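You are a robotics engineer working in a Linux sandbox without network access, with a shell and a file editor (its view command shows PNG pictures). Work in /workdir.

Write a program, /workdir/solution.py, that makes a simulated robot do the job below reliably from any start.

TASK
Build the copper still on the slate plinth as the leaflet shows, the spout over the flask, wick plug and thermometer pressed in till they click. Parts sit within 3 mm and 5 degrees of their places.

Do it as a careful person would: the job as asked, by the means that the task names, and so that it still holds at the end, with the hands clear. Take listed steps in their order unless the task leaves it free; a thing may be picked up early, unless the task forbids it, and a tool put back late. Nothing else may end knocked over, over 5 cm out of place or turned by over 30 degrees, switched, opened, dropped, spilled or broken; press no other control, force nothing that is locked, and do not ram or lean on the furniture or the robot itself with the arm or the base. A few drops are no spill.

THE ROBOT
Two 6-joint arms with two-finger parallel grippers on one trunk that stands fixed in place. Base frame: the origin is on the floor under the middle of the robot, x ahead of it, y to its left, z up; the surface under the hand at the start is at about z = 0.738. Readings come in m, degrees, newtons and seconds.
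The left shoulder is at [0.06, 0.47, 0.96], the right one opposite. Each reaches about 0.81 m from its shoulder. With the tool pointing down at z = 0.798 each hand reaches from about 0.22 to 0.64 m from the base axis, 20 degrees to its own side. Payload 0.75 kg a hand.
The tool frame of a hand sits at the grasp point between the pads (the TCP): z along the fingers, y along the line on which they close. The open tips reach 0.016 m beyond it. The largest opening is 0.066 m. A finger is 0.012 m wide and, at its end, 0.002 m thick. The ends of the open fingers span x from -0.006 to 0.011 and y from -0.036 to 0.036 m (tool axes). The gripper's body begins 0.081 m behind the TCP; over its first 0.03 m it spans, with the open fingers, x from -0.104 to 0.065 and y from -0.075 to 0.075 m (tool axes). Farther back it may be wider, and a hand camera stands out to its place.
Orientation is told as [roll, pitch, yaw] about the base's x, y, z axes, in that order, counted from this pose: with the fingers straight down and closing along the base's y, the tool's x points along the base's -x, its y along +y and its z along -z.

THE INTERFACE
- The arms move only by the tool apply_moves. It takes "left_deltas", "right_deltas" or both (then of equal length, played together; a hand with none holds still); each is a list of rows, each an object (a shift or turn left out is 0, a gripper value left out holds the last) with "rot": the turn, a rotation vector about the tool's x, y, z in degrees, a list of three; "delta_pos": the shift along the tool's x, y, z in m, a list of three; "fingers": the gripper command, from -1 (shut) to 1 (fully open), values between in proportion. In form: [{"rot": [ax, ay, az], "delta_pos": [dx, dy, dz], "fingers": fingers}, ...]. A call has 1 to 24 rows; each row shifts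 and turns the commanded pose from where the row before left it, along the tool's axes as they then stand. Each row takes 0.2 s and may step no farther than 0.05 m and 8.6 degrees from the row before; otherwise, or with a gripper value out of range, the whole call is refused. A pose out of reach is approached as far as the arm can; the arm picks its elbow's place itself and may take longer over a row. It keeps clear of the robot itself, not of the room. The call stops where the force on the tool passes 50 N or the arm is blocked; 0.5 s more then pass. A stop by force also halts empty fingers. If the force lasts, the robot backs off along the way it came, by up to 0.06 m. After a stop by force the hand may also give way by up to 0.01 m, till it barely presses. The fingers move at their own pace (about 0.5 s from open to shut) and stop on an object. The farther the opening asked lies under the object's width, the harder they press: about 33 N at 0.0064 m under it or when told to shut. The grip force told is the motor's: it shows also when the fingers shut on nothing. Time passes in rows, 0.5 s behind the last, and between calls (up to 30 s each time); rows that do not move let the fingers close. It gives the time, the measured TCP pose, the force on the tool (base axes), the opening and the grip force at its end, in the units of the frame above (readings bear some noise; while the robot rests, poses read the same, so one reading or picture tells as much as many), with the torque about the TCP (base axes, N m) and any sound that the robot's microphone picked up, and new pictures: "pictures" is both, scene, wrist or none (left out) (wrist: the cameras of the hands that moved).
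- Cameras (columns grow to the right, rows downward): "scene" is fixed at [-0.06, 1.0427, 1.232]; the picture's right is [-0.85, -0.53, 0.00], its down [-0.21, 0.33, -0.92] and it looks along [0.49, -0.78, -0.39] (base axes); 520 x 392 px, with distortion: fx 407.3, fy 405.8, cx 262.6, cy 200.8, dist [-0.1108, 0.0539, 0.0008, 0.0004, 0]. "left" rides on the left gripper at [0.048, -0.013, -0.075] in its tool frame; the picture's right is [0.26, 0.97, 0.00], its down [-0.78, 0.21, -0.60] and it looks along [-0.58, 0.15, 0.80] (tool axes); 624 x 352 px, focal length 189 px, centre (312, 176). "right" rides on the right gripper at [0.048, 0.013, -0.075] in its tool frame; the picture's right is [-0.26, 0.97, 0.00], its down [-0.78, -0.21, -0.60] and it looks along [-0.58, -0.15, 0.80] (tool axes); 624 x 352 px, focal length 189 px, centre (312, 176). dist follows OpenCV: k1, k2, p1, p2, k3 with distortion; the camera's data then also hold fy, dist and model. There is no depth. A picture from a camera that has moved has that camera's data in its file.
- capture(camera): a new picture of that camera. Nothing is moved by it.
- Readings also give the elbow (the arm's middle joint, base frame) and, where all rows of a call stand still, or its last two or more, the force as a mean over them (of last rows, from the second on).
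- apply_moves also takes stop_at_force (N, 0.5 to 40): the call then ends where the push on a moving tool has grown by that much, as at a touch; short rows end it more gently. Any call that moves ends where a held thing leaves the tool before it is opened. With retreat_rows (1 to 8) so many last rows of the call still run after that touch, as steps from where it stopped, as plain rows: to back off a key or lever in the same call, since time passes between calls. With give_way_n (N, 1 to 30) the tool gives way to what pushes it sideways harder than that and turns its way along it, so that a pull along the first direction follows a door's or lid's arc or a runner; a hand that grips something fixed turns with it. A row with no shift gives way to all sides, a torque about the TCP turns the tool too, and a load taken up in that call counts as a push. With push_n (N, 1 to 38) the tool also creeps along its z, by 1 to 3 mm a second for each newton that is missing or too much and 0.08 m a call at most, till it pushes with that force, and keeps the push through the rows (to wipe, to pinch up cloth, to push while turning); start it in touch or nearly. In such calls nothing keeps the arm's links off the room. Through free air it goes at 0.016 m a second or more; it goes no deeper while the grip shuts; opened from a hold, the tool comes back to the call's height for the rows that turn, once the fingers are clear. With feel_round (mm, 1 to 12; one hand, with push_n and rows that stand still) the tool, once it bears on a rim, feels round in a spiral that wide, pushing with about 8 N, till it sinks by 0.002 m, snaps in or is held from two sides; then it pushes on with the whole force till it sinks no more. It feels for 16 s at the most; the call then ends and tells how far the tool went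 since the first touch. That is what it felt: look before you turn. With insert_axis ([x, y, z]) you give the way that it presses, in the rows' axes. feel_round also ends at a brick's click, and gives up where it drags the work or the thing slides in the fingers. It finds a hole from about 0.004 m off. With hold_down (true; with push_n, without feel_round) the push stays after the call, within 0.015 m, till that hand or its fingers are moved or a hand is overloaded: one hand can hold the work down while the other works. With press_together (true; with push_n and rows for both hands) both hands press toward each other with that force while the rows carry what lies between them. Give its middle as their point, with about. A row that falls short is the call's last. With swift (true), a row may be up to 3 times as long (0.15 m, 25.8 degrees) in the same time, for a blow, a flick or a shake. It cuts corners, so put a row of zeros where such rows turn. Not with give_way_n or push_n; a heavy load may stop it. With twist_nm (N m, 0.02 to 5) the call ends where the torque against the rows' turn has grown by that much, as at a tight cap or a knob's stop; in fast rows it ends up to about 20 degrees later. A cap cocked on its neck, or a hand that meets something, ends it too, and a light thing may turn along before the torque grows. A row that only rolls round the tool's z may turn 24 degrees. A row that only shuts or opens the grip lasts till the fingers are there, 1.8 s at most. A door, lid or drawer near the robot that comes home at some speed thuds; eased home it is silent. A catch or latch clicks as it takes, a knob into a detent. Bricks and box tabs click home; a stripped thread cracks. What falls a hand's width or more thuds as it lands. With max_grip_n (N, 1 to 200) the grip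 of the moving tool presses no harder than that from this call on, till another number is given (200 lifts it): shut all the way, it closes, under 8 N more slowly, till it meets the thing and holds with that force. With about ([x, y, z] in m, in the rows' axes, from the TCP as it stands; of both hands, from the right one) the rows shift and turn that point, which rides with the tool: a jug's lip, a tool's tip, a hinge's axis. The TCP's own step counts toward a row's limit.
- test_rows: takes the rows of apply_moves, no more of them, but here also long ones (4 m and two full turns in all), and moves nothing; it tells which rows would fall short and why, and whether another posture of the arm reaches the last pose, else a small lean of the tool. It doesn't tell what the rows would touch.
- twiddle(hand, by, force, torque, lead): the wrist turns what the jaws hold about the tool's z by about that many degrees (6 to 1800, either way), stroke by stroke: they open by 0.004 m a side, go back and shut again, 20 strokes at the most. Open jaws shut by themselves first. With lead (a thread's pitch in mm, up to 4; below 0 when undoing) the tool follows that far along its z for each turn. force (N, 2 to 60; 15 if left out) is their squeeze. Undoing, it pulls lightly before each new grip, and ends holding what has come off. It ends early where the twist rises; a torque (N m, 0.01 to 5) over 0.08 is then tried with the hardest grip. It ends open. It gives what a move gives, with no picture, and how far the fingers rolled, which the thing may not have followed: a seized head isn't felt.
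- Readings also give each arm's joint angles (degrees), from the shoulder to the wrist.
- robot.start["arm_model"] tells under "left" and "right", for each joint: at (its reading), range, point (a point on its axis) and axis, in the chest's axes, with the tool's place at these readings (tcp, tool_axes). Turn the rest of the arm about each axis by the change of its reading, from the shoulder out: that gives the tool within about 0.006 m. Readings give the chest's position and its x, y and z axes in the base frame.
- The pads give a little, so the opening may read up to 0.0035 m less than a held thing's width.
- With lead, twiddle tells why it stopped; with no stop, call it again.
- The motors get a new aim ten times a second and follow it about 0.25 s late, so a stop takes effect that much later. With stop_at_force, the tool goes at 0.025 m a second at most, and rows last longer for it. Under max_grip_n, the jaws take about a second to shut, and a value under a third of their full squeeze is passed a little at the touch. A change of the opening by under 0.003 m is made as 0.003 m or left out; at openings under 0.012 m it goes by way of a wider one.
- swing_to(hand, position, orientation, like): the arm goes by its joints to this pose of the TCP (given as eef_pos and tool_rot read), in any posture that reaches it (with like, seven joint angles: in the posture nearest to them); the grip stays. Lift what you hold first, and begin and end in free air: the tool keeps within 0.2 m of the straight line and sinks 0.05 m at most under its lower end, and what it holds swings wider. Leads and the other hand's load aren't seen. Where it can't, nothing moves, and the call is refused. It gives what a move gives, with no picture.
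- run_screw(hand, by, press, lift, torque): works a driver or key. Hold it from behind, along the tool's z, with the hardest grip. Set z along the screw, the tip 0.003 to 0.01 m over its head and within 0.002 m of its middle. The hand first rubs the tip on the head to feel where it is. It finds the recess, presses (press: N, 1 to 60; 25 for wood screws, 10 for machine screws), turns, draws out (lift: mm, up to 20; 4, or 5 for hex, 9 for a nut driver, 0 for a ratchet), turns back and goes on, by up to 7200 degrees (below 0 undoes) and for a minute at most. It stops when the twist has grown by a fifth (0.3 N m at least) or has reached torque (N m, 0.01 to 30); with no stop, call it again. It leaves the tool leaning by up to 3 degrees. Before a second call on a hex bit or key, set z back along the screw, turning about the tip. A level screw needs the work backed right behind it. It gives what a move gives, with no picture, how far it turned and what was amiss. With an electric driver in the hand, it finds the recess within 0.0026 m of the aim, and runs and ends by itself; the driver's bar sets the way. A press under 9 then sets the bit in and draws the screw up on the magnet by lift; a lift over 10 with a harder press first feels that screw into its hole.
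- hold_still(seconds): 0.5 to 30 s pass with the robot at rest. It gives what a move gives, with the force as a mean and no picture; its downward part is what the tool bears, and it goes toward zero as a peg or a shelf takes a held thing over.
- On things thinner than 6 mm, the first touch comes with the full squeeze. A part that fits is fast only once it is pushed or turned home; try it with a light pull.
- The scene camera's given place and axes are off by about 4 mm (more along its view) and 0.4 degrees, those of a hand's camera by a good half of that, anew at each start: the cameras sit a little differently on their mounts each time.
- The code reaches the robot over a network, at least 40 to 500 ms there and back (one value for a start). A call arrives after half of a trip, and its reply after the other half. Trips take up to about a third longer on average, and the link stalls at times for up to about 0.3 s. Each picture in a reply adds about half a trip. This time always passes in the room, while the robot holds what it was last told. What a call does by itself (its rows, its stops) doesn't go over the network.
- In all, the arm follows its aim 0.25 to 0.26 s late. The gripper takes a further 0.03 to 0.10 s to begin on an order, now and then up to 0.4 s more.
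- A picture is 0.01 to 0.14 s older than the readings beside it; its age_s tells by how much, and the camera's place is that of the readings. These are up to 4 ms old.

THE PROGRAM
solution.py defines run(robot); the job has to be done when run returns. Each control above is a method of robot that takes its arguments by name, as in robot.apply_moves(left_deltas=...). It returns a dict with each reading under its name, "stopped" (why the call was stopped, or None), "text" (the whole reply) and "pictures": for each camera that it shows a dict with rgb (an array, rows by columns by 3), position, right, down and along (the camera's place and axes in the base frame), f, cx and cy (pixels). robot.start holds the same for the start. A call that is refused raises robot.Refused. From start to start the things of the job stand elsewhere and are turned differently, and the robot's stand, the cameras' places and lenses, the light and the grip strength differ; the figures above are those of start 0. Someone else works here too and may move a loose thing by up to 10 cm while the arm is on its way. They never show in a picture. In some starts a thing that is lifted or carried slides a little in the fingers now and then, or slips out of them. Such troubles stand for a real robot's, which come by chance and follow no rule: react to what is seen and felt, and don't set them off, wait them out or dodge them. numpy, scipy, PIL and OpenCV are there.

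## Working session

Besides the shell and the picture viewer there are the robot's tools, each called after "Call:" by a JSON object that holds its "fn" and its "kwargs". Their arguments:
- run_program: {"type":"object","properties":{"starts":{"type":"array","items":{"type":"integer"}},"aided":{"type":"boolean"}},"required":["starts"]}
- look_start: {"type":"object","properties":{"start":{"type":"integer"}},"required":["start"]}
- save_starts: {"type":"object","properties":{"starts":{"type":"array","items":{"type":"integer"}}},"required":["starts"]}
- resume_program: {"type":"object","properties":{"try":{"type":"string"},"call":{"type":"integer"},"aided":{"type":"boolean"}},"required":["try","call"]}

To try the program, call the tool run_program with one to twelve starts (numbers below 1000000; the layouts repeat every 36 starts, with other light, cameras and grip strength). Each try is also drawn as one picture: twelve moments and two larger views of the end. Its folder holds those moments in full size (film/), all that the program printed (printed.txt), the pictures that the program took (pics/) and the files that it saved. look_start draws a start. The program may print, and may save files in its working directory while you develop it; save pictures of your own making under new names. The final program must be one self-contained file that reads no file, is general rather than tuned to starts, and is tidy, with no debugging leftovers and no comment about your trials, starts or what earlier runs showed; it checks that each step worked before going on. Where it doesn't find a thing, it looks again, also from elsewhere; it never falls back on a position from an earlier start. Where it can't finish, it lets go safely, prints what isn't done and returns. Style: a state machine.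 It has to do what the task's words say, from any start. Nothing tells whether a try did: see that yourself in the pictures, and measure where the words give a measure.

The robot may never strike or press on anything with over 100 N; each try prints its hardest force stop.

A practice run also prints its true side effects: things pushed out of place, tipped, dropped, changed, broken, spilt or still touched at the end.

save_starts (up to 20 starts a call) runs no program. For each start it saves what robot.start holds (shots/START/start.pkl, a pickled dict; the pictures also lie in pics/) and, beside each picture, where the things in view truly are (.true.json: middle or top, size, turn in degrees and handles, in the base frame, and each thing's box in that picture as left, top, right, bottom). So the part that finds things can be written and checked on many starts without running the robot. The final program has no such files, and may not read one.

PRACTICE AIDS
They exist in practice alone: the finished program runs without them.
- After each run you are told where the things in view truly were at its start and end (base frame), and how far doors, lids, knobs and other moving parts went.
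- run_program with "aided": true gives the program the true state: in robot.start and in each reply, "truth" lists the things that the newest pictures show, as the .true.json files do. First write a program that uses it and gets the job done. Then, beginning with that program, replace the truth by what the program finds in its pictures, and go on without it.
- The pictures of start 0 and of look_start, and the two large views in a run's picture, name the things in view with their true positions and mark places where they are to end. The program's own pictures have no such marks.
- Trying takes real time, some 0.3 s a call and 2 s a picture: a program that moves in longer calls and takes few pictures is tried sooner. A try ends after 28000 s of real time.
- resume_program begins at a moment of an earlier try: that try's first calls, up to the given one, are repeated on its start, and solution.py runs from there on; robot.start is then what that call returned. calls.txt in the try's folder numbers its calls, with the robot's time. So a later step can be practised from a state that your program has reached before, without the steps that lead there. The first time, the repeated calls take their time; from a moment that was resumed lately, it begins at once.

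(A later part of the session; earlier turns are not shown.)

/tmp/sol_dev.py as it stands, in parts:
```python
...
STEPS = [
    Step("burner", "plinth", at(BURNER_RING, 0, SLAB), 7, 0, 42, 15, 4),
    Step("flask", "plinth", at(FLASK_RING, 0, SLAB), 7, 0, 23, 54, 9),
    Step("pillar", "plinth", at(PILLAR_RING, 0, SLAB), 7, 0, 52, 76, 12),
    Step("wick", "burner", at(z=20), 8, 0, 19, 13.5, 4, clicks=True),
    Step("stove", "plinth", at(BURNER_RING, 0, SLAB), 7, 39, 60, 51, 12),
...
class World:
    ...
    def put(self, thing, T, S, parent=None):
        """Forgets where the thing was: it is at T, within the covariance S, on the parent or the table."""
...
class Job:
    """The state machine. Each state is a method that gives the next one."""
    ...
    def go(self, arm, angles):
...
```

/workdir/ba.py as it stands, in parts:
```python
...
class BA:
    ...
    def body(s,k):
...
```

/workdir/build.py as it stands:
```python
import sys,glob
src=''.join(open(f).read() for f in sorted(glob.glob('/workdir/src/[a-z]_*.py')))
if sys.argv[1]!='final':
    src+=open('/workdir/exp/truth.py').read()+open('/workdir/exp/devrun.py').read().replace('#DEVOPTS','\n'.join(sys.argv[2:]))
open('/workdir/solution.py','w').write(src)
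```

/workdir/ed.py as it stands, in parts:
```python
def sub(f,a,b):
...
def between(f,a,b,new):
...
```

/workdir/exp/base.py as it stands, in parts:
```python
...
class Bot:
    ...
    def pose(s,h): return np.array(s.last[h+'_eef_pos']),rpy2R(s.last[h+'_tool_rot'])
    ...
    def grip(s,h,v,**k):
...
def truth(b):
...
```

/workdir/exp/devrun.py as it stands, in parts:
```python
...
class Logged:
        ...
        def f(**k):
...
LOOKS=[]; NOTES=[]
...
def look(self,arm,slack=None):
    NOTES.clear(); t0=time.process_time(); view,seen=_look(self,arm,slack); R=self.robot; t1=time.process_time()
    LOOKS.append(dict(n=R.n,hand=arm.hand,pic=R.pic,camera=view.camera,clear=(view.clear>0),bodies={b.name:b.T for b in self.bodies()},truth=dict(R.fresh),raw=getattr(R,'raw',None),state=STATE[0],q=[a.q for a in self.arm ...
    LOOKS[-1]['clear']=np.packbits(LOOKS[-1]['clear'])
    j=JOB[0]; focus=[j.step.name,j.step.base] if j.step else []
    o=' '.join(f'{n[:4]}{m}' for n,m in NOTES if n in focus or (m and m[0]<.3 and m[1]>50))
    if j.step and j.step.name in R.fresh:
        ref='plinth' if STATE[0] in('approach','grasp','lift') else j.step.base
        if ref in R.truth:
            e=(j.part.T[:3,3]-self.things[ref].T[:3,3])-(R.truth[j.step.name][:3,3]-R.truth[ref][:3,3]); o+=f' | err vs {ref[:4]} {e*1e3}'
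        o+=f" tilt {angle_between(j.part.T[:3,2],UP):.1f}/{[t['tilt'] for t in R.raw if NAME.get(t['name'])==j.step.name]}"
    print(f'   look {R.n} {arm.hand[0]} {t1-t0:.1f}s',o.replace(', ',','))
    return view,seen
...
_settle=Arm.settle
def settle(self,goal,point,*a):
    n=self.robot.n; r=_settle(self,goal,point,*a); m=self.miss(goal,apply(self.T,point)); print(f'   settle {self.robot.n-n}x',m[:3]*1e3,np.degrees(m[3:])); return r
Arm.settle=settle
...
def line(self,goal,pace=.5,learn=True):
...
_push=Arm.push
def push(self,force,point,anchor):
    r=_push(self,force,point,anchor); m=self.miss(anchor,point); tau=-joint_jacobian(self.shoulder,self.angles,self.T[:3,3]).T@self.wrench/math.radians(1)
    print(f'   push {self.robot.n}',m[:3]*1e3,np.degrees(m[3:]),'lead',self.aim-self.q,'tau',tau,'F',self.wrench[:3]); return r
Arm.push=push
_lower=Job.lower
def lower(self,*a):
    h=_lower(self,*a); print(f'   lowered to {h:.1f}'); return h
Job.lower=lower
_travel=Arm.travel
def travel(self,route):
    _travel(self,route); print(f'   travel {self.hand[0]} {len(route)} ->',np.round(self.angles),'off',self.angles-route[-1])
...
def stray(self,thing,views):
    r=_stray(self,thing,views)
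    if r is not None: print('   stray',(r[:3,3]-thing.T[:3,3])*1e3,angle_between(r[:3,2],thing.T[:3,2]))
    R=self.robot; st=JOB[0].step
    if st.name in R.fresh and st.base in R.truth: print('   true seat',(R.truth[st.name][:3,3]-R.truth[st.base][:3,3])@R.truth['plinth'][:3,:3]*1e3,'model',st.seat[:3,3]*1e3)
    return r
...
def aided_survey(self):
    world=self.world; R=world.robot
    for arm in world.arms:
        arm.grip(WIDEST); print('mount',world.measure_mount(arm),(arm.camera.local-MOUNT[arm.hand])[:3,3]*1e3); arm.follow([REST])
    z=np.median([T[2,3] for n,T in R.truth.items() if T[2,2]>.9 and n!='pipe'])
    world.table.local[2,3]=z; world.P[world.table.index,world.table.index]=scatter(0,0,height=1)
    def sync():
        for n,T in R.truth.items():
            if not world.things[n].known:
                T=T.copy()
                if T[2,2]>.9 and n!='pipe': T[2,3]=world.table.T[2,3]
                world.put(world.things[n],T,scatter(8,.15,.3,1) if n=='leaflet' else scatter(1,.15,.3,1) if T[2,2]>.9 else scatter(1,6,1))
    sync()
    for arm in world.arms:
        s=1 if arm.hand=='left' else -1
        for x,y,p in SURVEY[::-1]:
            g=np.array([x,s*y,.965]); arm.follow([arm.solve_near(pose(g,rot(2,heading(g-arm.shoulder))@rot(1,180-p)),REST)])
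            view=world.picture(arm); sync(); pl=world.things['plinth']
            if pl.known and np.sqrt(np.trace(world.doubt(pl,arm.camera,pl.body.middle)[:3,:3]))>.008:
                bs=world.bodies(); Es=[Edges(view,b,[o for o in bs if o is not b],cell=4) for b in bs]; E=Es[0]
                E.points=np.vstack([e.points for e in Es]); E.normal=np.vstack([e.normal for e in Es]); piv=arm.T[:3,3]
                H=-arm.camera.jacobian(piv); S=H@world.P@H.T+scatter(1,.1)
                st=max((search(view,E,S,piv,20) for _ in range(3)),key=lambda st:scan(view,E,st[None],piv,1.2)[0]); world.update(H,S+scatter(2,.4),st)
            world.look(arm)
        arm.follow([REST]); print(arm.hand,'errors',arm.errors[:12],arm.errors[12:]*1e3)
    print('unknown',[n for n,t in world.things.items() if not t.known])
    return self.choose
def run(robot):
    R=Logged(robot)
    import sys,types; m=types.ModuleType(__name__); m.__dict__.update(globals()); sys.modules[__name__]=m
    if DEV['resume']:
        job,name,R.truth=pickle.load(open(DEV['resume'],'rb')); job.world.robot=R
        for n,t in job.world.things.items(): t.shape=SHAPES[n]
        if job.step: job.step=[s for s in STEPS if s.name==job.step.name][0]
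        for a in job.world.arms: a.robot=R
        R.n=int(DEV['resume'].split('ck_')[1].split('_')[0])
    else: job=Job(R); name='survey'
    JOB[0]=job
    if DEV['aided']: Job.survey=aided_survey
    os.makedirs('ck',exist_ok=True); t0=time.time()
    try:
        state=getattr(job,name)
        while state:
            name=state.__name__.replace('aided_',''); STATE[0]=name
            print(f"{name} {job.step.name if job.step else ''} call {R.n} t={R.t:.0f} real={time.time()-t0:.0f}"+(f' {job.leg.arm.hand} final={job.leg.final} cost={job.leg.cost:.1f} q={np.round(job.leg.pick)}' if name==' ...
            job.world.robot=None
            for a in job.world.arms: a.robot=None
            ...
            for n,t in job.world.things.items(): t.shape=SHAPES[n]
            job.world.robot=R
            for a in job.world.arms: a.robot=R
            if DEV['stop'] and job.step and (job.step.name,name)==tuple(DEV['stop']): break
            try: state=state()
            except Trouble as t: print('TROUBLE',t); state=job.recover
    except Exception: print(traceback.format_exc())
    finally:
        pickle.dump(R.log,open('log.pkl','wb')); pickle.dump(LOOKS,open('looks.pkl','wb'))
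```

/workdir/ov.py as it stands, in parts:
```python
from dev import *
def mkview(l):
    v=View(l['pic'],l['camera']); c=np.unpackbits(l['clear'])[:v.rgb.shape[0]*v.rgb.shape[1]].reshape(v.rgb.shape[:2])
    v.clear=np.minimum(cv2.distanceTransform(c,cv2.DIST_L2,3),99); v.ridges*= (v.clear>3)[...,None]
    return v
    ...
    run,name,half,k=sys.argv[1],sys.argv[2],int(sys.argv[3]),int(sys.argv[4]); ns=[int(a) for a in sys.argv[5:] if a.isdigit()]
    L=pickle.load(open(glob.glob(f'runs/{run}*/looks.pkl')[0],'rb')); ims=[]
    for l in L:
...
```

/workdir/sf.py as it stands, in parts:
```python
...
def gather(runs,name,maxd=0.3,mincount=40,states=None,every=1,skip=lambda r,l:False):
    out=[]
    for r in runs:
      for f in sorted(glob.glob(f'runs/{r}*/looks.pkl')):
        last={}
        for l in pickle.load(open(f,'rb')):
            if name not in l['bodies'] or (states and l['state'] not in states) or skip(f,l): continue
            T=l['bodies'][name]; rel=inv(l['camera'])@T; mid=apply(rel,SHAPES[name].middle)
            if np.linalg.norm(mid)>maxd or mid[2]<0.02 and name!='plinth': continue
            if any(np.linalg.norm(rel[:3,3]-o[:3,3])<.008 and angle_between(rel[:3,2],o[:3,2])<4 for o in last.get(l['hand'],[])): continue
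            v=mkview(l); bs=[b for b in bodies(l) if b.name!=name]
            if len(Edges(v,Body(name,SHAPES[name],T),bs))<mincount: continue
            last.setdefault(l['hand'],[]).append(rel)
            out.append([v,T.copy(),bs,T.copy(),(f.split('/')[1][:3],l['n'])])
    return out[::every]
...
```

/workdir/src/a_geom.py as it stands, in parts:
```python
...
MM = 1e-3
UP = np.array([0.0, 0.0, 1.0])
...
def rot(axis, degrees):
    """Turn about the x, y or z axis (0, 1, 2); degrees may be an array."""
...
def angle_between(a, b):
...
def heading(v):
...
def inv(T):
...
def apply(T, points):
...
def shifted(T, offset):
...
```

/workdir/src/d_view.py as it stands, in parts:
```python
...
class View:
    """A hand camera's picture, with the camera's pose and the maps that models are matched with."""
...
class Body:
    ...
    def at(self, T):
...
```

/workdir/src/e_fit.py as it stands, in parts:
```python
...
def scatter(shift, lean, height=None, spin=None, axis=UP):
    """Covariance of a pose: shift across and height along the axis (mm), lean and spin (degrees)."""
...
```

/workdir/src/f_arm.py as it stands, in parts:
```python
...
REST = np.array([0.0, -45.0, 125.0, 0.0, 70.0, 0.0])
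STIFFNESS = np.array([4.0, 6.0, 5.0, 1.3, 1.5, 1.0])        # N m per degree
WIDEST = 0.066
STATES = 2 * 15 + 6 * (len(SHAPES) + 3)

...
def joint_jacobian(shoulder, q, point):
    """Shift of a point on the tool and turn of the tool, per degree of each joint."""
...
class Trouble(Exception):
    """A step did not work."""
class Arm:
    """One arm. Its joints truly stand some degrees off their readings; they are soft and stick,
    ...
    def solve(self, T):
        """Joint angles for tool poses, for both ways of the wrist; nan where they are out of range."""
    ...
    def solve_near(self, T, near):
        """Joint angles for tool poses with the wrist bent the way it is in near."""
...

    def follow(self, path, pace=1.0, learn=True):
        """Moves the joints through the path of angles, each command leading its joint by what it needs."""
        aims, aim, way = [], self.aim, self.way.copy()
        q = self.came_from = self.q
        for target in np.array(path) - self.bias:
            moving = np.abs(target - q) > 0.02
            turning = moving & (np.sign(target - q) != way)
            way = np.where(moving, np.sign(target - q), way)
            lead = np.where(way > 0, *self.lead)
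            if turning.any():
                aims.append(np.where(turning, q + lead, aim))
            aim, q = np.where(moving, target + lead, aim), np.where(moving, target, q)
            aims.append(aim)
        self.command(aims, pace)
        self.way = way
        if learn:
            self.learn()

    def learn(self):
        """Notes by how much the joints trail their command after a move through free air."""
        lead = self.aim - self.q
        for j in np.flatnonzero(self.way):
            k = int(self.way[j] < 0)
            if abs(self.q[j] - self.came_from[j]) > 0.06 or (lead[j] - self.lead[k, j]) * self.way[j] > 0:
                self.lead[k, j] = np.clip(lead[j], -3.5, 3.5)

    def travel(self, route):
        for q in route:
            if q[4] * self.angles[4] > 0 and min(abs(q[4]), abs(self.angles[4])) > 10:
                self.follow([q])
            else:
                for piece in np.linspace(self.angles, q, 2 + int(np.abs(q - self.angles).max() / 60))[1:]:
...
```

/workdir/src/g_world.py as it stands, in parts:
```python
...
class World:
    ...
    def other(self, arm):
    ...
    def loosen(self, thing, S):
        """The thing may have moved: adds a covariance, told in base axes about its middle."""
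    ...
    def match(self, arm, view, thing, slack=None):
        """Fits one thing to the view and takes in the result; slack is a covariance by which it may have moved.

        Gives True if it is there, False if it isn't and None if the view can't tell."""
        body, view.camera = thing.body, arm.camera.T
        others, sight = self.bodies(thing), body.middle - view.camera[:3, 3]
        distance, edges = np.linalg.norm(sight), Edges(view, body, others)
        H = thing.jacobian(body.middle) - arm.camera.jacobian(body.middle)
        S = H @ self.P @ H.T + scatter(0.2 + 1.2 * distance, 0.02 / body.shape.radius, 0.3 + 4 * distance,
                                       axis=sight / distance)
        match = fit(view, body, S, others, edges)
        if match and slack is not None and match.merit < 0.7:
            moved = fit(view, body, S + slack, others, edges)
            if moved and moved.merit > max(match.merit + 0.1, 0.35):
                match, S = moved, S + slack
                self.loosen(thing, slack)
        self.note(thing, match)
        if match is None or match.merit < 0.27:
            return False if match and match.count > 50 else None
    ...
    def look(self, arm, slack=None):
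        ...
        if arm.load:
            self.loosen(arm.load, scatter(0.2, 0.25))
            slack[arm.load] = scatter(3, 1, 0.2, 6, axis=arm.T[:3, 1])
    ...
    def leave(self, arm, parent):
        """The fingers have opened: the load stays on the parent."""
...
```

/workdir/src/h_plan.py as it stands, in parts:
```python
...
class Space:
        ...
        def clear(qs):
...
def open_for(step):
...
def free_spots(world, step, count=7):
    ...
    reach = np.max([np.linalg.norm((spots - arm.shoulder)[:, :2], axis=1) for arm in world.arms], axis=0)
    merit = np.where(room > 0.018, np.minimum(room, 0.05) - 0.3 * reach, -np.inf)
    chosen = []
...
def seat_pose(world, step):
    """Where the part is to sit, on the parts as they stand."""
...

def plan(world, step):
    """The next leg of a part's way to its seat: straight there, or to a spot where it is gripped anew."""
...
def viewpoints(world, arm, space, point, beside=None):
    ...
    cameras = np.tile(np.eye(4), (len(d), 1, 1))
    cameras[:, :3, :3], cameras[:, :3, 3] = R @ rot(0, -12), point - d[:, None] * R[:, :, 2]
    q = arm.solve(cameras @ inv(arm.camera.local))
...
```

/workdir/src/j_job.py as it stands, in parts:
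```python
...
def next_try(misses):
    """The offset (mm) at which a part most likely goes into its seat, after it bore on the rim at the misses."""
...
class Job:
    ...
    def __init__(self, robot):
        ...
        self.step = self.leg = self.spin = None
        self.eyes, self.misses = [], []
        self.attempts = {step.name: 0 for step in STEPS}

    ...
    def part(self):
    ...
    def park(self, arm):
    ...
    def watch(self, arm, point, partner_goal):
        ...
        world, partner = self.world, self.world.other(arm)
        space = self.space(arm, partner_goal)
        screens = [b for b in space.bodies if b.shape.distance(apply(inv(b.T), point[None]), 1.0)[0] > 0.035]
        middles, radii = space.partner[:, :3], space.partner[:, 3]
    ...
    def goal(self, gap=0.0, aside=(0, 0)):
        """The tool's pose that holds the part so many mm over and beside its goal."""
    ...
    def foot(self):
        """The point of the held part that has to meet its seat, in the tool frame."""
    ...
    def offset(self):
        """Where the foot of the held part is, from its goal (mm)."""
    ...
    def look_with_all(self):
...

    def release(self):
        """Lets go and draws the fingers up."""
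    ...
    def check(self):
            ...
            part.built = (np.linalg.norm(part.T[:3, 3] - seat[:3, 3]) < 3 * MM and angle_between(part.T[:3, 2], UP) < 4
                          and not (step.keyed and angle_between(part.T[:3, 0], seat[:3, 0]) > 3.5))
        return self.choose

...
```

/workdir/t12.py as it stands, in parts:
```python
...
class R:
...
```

```bash
cd /workdir && python - <<'EOF'
from ed import *
sub('f','''WIDEST = 0.066
''','''JERK = np.array([0.08, 0.15, 0.18, 0.18, 0.18, 0.1])        # degrees by which a short joint move lands off
SHARED_LEAD = np.array([0.5, 0.0, 0.4, 0.8, 0.6, 0.6])      # how far a joint's leads for both ways change together
WIDEST = 0.066
''')
between('f','    def follow(self','    def travel(self','''    def follow(self, path, pace=1.0, learn=True):
        """Moves the joints through the path of angles. Each command leads its joint by what that needs;
        the command of a joint that is to stay rests midway between its two leads."""
        aims, way = [], None
        q = self.came_from = self.q
        for target in np.array(path) - self.bias:
            before, way = way, np.sign(target - q) * (np.abs(target - q) > 0.4 * JERK)
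            lead = np.where(way == 0, self.lead.mean(0), np.where(way > 0, *self.lead))
            if before is None or (way != before).any():
                aims.append(q + lead)
            q = np.where(way == 0, q, target)
            aims.append(q + lead)
        self.command(aims, pace)
        self.way = way
        if learn:
            self.learn()

    def learn(self):
        """Notes by how much the joints trail their command after a move through free air."""
        for j, (lead, moved) in enumerate(zip(np.clip(self.aim - self.q, -3.5, 3.5), self.q - self.came_from)):
            way = self.way[j] or np.sign(moved) * (abs(moved) > JERK[j])
            k = int(way < 0)
            change = lead - self.lead[k, j]
            if way and abs(moved) > 0.06:
                self.lead[k, j] += change * (0.8 if abs(moved) > 3 else 0.5)
                self.lead[1 - k, j] += change * SHARED_LEAD[j] * (0.8 if abs(moved) > 3 else 0.2)
            elif change * way > 0:
                self.lead[k, j] += 0.7 * change
        self.lead = -np.sort(-self.lead, axis=0)

''')
between('f','    def settle(self','    def push(self','''    def settle(self, goal, point, across, upright=1.5, lean=0.8, slope=(0, 0), tries=12, learn=True):
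        """Corrects the pose by the fewest joints that do it, till a point (in the tool frame) is in its place.

        The tolerances are in mm and degrees; across counts from a line of that slope through the place."""
        weight = np.diag(1 / np.array([across * MM] * 2 + [upright * MM] + [math.radians(lean)] * 3))
        weight[:2, 2] = -weight[0, 0] * np.array(slope)
        for attempt in range(tries):
            miss = weight @ self.miss(goal, apply(self.T, point))
            if max(math.hypot(*miss[:2]), abs(miss[2]), np.linalg.norm(miss[3:])) < 1 + attempt / tries:
                break
            J = weight @ joint_jacobian(self.shoulder, self.angles, apply(self.T, point))
            choices = []
            for mask in range(1, 64):
                A = J * [mask >> j & 1 for j in range(6)]
                dq = np.linalg.solve(A.T @ A + np.eye(6) * 0.05, A.T @ miss)
                if (np.abs(dq) > 0.4 * JERK).any():
                    choices.append((np.sum((miss - A @ dq) ** 2) + 0.6 * np.sum((A * JERK) ** 2) + 0.05 * dq @ dq, mask, dq))
            if choices:
                self.follow([self.angles + min(choices)[2]], learn=learn)

    def slope(self, point):
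        """How far aside a point (in the tool frame) goes for each unit that the shoulder alone lifts it."""
        way = joint_jacobian(self.shoulder, self.angles, apply(self.T, point))[:3, 1]
        return way[:2] / way[2]

    def bearing(self):
        """The upward force on the tool, as the shoulder's motor tells it."""
        way = joint_jacobian(self.shoulder, self.angles, self.T[:3, 3])[:, 1]
        return way @ self.wrench / way[2]

    def sink(self, point, drop):
        """Lowers a point (in the tool frame) by the shoulder alone. True if it bears on something before that."""
        low, aim, forces = apply(self.T, point)[2] - drop, self.q + self.lead.mean(0), []
        over = 0.0
        while apply(self.T, point)[2] > low:
            if over > 1.0 or over > 0.45 and forces[-1] > min(forces) + 2.0:
                return True
            aim[1] = self.q[1] + self.lead[0, 1] + max(over, -0.1) + 0.26
            self.command([aim.copy()], pace=0.2)
            over = aim[1] - self.q[1] - self.lead[0, 1]
            forces.append(self.bearing())
        return False

''')
sub('g','''0.02 / body.shape.radius, 0.3 + 4 * distance,
                                       axis=sight / distance)''','''0.02 / body.shape.radius,
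                                       0.3 + distance * (2 + 0.2 / body.shape.radius), axis=sight / distance)''')
sub('g','self.loosen(arm.load, scatter(0.2, 0.25))','self.loosen(arm.load, scatter(0.2, 0.08, 0.05, 0.3, axis=arm.T[:3, 1]))')
sub('h','R @ rot(0, -12)','R @ rot(0, -20)')
sub('h','''def plan(world, step):''','''def drawn_place(world, step):
    """Where the leaflet has the part, on the plinth as it stands."""
    below = next((other for other in STEPS if other.name == step.base), None)
    return (drawn_place(world, below) if below else world.things["plinth"].T) @ step.seat


def plan(world, step):''')
sub('h','''    merit = np.where(room > 0.018,''','''    room[spots[:, 0] < taken[:, 0].min() + 0.035] = 0
    merit = np.where(room > 0.018,''')
sub('j','''        space = self.space(arm, partner_goal)
''','''        arm.grip(WIDEST)
        space = self.space(arm, partner_goal)
''')
between('j','    def lower(self','    def release(self','''    def hover(self, gap, level, aside, across, **options):
        """Holds the part at that gap so that the shoulder alone will take it to aside at that level (all mm)."""
        arm = self.leg.arm
        slope = arm.slope(self.foot())
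        arm.settle(self.goal(gap, aside + slope * (gap - level)), self.foot(), across, 1.6,
                   0.35 if self.step.name == "pipe" else 0.8, slope, **options)

    def sink_to(self, gap):
        return self.leg.arm.sink(self.foot(), (self.offset()[2] - gap) * MM)

    def insert(self):
        """Lines the part up just over its seat and takes it past the rim."""
        step, arm = self.step, self.leg.arm
        aside = next_try(self.misses)
        arm.line(self.goal(step.depth + 7, aside + 7 * arm.slope(self.foot())), pace=0.2)
        arm.follow([arm.angles + [0, 0.3, 0, 0, 0, 0]], pace=0.2)
        self.look_with_all()
        self.hover(step.depth + 4, step.depth, aside, 0.45)
        if self.sink_to(-5 if step.clicks else step.depth - 3) and step.clicks:
            return self.press
        return self.lower if self.offset()[2] < step.depth - 3 else self.retry

    def retry(self):
        """The part bore on the rim: lifts it for a try a little to the side."""
        step = self.step
        self.misses.append(self.offset()[:2])
        self.leg.arm.line(self.goal(max(self.offset()[2], step.depth) + 9), pace=0.3)
        if len(self.misses) > 9:
            raise Trouble(f"the {step.name} does not go in")
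        self.look_with_all()
        return self.insert

    def lower(self):
        """Lowers the part in its seat, using its play to keep the whole build true to the leaflet."""
        world, step, arm = self.world, self.step, self.leg.arm
        aside = (drawn_place(world, step) - seat_pose(world, step))[:2, 3] / MM
        aside *= min(1.0, 0.9 / (np.linalg.norm(aside) + 1e-9))
        while self.offset()[2] > 7:
            gap = self.offset()[2]
            arm.line(self.goal(max(gap - 9, 3.5), aside), pace=0.15, learn=False)
            if self.offset()[2] > gap - 1.5 and self.sink_to(gap - 3):
                return self.retry
        self.hover(max(self.offset()[2], 2.5), 0, aside, 0.5, tries=5, learn=False)
        self.sink_to(-6)
        return self.release if self.offset()[2] < min(0.55 * step.depth, 5) else self.retry

    def press(self):
        """Presses the held part down till it clicks."""
        arm = self.leg.arm
        anchor, start = arm.T, self.offset()[2]
        for _ in range(18):
            heard = arm.push(3.5, apply(arm.T, self.foot()), anchor)
            gap, force = self.offset()[2], arm.bearing()
            if "snap" in heard or "click" in heard:
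                self.clicked.add(self.step.name)
                arm.push(2.0, apply(arm.T, self.foot()), anchor)
                return self.release
            if force > 42 or force > 16 and gap > max(start - 0.8, self.step.depth - 3.5):
                break
        return self.retry

    def set_down(self):
        """Puts the part on the table, to grip it anew."""
        arm = self.leg.arm
        arm.line(self.goal(7), pace=0.3)
        self.hover(4.5, 0, np.zeros(2), 2.0)
        if not self.sink_to(-8):
            raise Trouble(f"nothing bears the {self.step.name}")
        self.eyes = [arm]
        return self.release

''')
sub('j','self.eyes, self.misses = [], []\n','self.eyes, self.misses, self.clicked = [], [], set()\n')
sub('j','''                          and not (step.keyed and angle_between(part.T[:3, 0], seat[:3, 0]) > 3.5))''','''                          and not (step.keyed and angle_between(part.T[:3, 0], seat[:3, 0]) > 3.5)
                          and step.clicks == (step.name in self.clicked))''')
D='/workdir/exp/devrun.py'
sub(D,"    LOOKS[-1]['clear']=np.packbits(LOOKS[-1]['clear'])\n","    l=LOOKS.pop(); l['clear']=cv2.imencode('.png',l['clear'].astype(np.uint8))[1]; l['pic']=dict(l['pic'],rgb=cv2.imencode('.png',l['pic']['rgb'])[1]); os.makedirs('looks',exist_ok=True); pickle.dump(l,open(f'looks/{R.n:04d}.pkl','wb'))\n")
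sub(D,"tools=[a.T for a in self.arms]","tools=[a.T for a in self.arms],mounts=[a.camera.local for a in self.arms],floor=self.table.T[2,3],step=JOB[0].step and JOB[0].step.name")
sub(D,"; pickle.dump(LOOKS,open('looks.pkl','wb'))","")
sub(D,"def settle(self,goal,point,*a):\n    n=self.robot.n; r=_settle(self,goal,point,*a)","def settle(self,goal,point,*a,**k):\n    n=self.robot.n; r=_settle(self,goal,point,*a,**k)")
between(D,"    r=_push(","Arm.push=push","    r=_push(self,force,point,anchor); print(f'   push {self.robot.n} at',JOB[0].offset(),f'F {self.bearing():.1f} {self.wrench[2]}'); return r\n")
between(D,"_lower=Job.lower","_travel=Arm",'''_sink=Arm.sink; _command=Arm.command; TRACE=[]
def command(self,aims,pace=1.):
    r=_command(self,aims,pace)
    if TRACE: TRACE.append('%.1f,%.1f,%.1f(o%.2f F%.1f)'%(*JOB[0].offset(),self.aim[1]-self.q[1]-self.lead[0,1],self.bearing()))
    return r
Arm.command=command
def sink(self,point,drop):
    TRACE.append('%.1f,%.1f,%.1f(F%.1f)'%(*JOB[0].offset(),self.bearing()))
    try: r=_sink(self,point,drop); print(f'   sink {self.robot.n} {r}',*TRACE); return r
    finally: TRACE.clear()
Arm.sink=sink
''')
sub(D,"'model',st.seat[:3,3]*1e3)","'model',st.seat[:3,3]*1e3,'vs plinth',(apply(inv(R.truth['plinth']),R.truth[st.name][:3,3])-(inv(self.things['plinth'].T)@drawn_place(self,st))[:3,3])*1e3,'est',(thing.T[:3,3]-drawn_place(self,st)[:3,3])@R.truth['plinth'][:3,:3]*1e3)")
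sub(D,"def run(robot):\n",'''def aided_recover(self):
    world=self.world; R=world.robot; self.troubles=getattr(self,'troubles',0)+1
    if self.troubles>6 or self.leg is None: return None
    arm=self.leg.arm; part=self.part; print('   opening',arm.opening,'load',arm.load and arm.load.name)
    if arm.load and arm.opening/MM>self.step.width-6: return None
    if arm.load: world.leave(arm,world.table); part.known=False
    arm.grip(open_for(self.step)); arm.line(shifted(arm.T,.06*UP))
    for a in world.arms:
        self.park(a)
    for a in world.arms:
        s=1 if a.hand=='left' else -1; g=np.array([.33,s*.2,1.08]); self.go(a,a.solve_near(pose(g,rot(2,heading(g-a.shoulder))@rot(1,160)),REST)); world.look(a)
        for n,T in R.fresh.items():
            T=world.things['plinth'].T@inv(R.truth['plinth'])@T; t=world.things[n]
            if n!='leaflet' and (not t.known or np.linalg.norm(t.body.middle-t.body.at(T).middle)>.008):
                print('   REFOUND',n,(t.body.at(T).middle-t.body.middle)*1e3,'tilt',angle_between(T[:3,2],UP)); world.put(t,T,scatter(2,1)); t.built=False
        world.look(a); self.park(a)
    return self.choose if part.known else None
def run(robot):
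''')
sub(D,"Job.survey=aided_survey","Job.survey=aided_survey; Job.recover=aided_recover")
sub('/workdir/ov.py',"    v=View(l['pic'],l['camera']); c=np.unpackbits(l['clear'])[:v.rgb.shape[0]*v.rgb.shape[1]].reshape(v.rgb.shape[:2])","    v=View(pic(l),l['camera']); c=cv2.imdecode(l['clear'],0)")
sub('/workdir/ov.py',"def mkview(l):","def pic(l): return dict(l['pic'],rgb=cv2.imdecode(l['pic']['rgb'],1))\ndef looks(run): return [pickle.load(open(f,'rb')) for f in sorted(glob.glob(sorted(glob.glob(f'/workdir/runs/{run}')+glob.glob(f'/workdir/runs/{run}_*'))[0]+'/looks/*.pkl'))]\ndef mkview(l):")
sub('/workdir/ov.py',"L=pickle.load(open(glob.glob(f'runs/{run}*/looks.pkl')[0],'rb'))","L=looks(run)")
sub('/workdir/sf.py',"for f in sorted(glob.glob(f'runs/{r}*/looks.pkl')):","for f in sorted(glob.glob(f'runs/{r}*/looks')):")
sub('/workdir/sf.py',"pickle.load(open(f,'rb'))","looks(f.split('/')[1])")
EOF
python build.py dev && python -c "import solution" && cat lay.py t12.py | head -70
```

```text
import json,glob,numpy as np
def layout(s):
    T={}
    for f in glob.glob(f'/workdir/shots/{s}/pics/*.true.json'):
        for t in json.load(open(f))['things']: T[t['name']]=t
    return T
from dev import *
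class R:
    def __init__(s,k): s.start=pickle.load(open(f'shots/{k}/start.pkl','rb'))
def mk(s):
    W=World(R(s)); P=full_layout(s); W.table.local[2,3]=P['plinth'][2,3]
    if 'leaflet' not in P: P['leaflet']=pose([.69,.42,P['plinth'][2,3]],rot(2,-90))
    for n,T in P.items(): W.put(W.things[n],T,scatter(1,1))
    return W
if __name__=='__main__':
  for s in map(int,sys.argv[1:]):
    W=mk(s); out=[]; t0=time.time()
    for st in STEPS:
        th=W.things[st.name]; o=''
        for k in range(3):
            try: leg=plan(W,st)
            except Trouble: o+='FAIL'; break
            p=180-math.degrees(math.atan2(leg.grip[:3,:3][2,0]*-1,leg.grip[2,2])); 
            o+=f'{leg.arm.hand[0].upper()}{wrap(p):.0f}({leg.cost:.0f})'
            W.put(th,leg.goal,scatter(1,1))
            if leg.final: break
        W.put(th,seat_pose(W,st),scatter(1,1)); out.append(f'{st.name[:4]}:{o}')
    print(s,' '.join(out),f'{time.time()-t0:.0f}s',flush=True)
```

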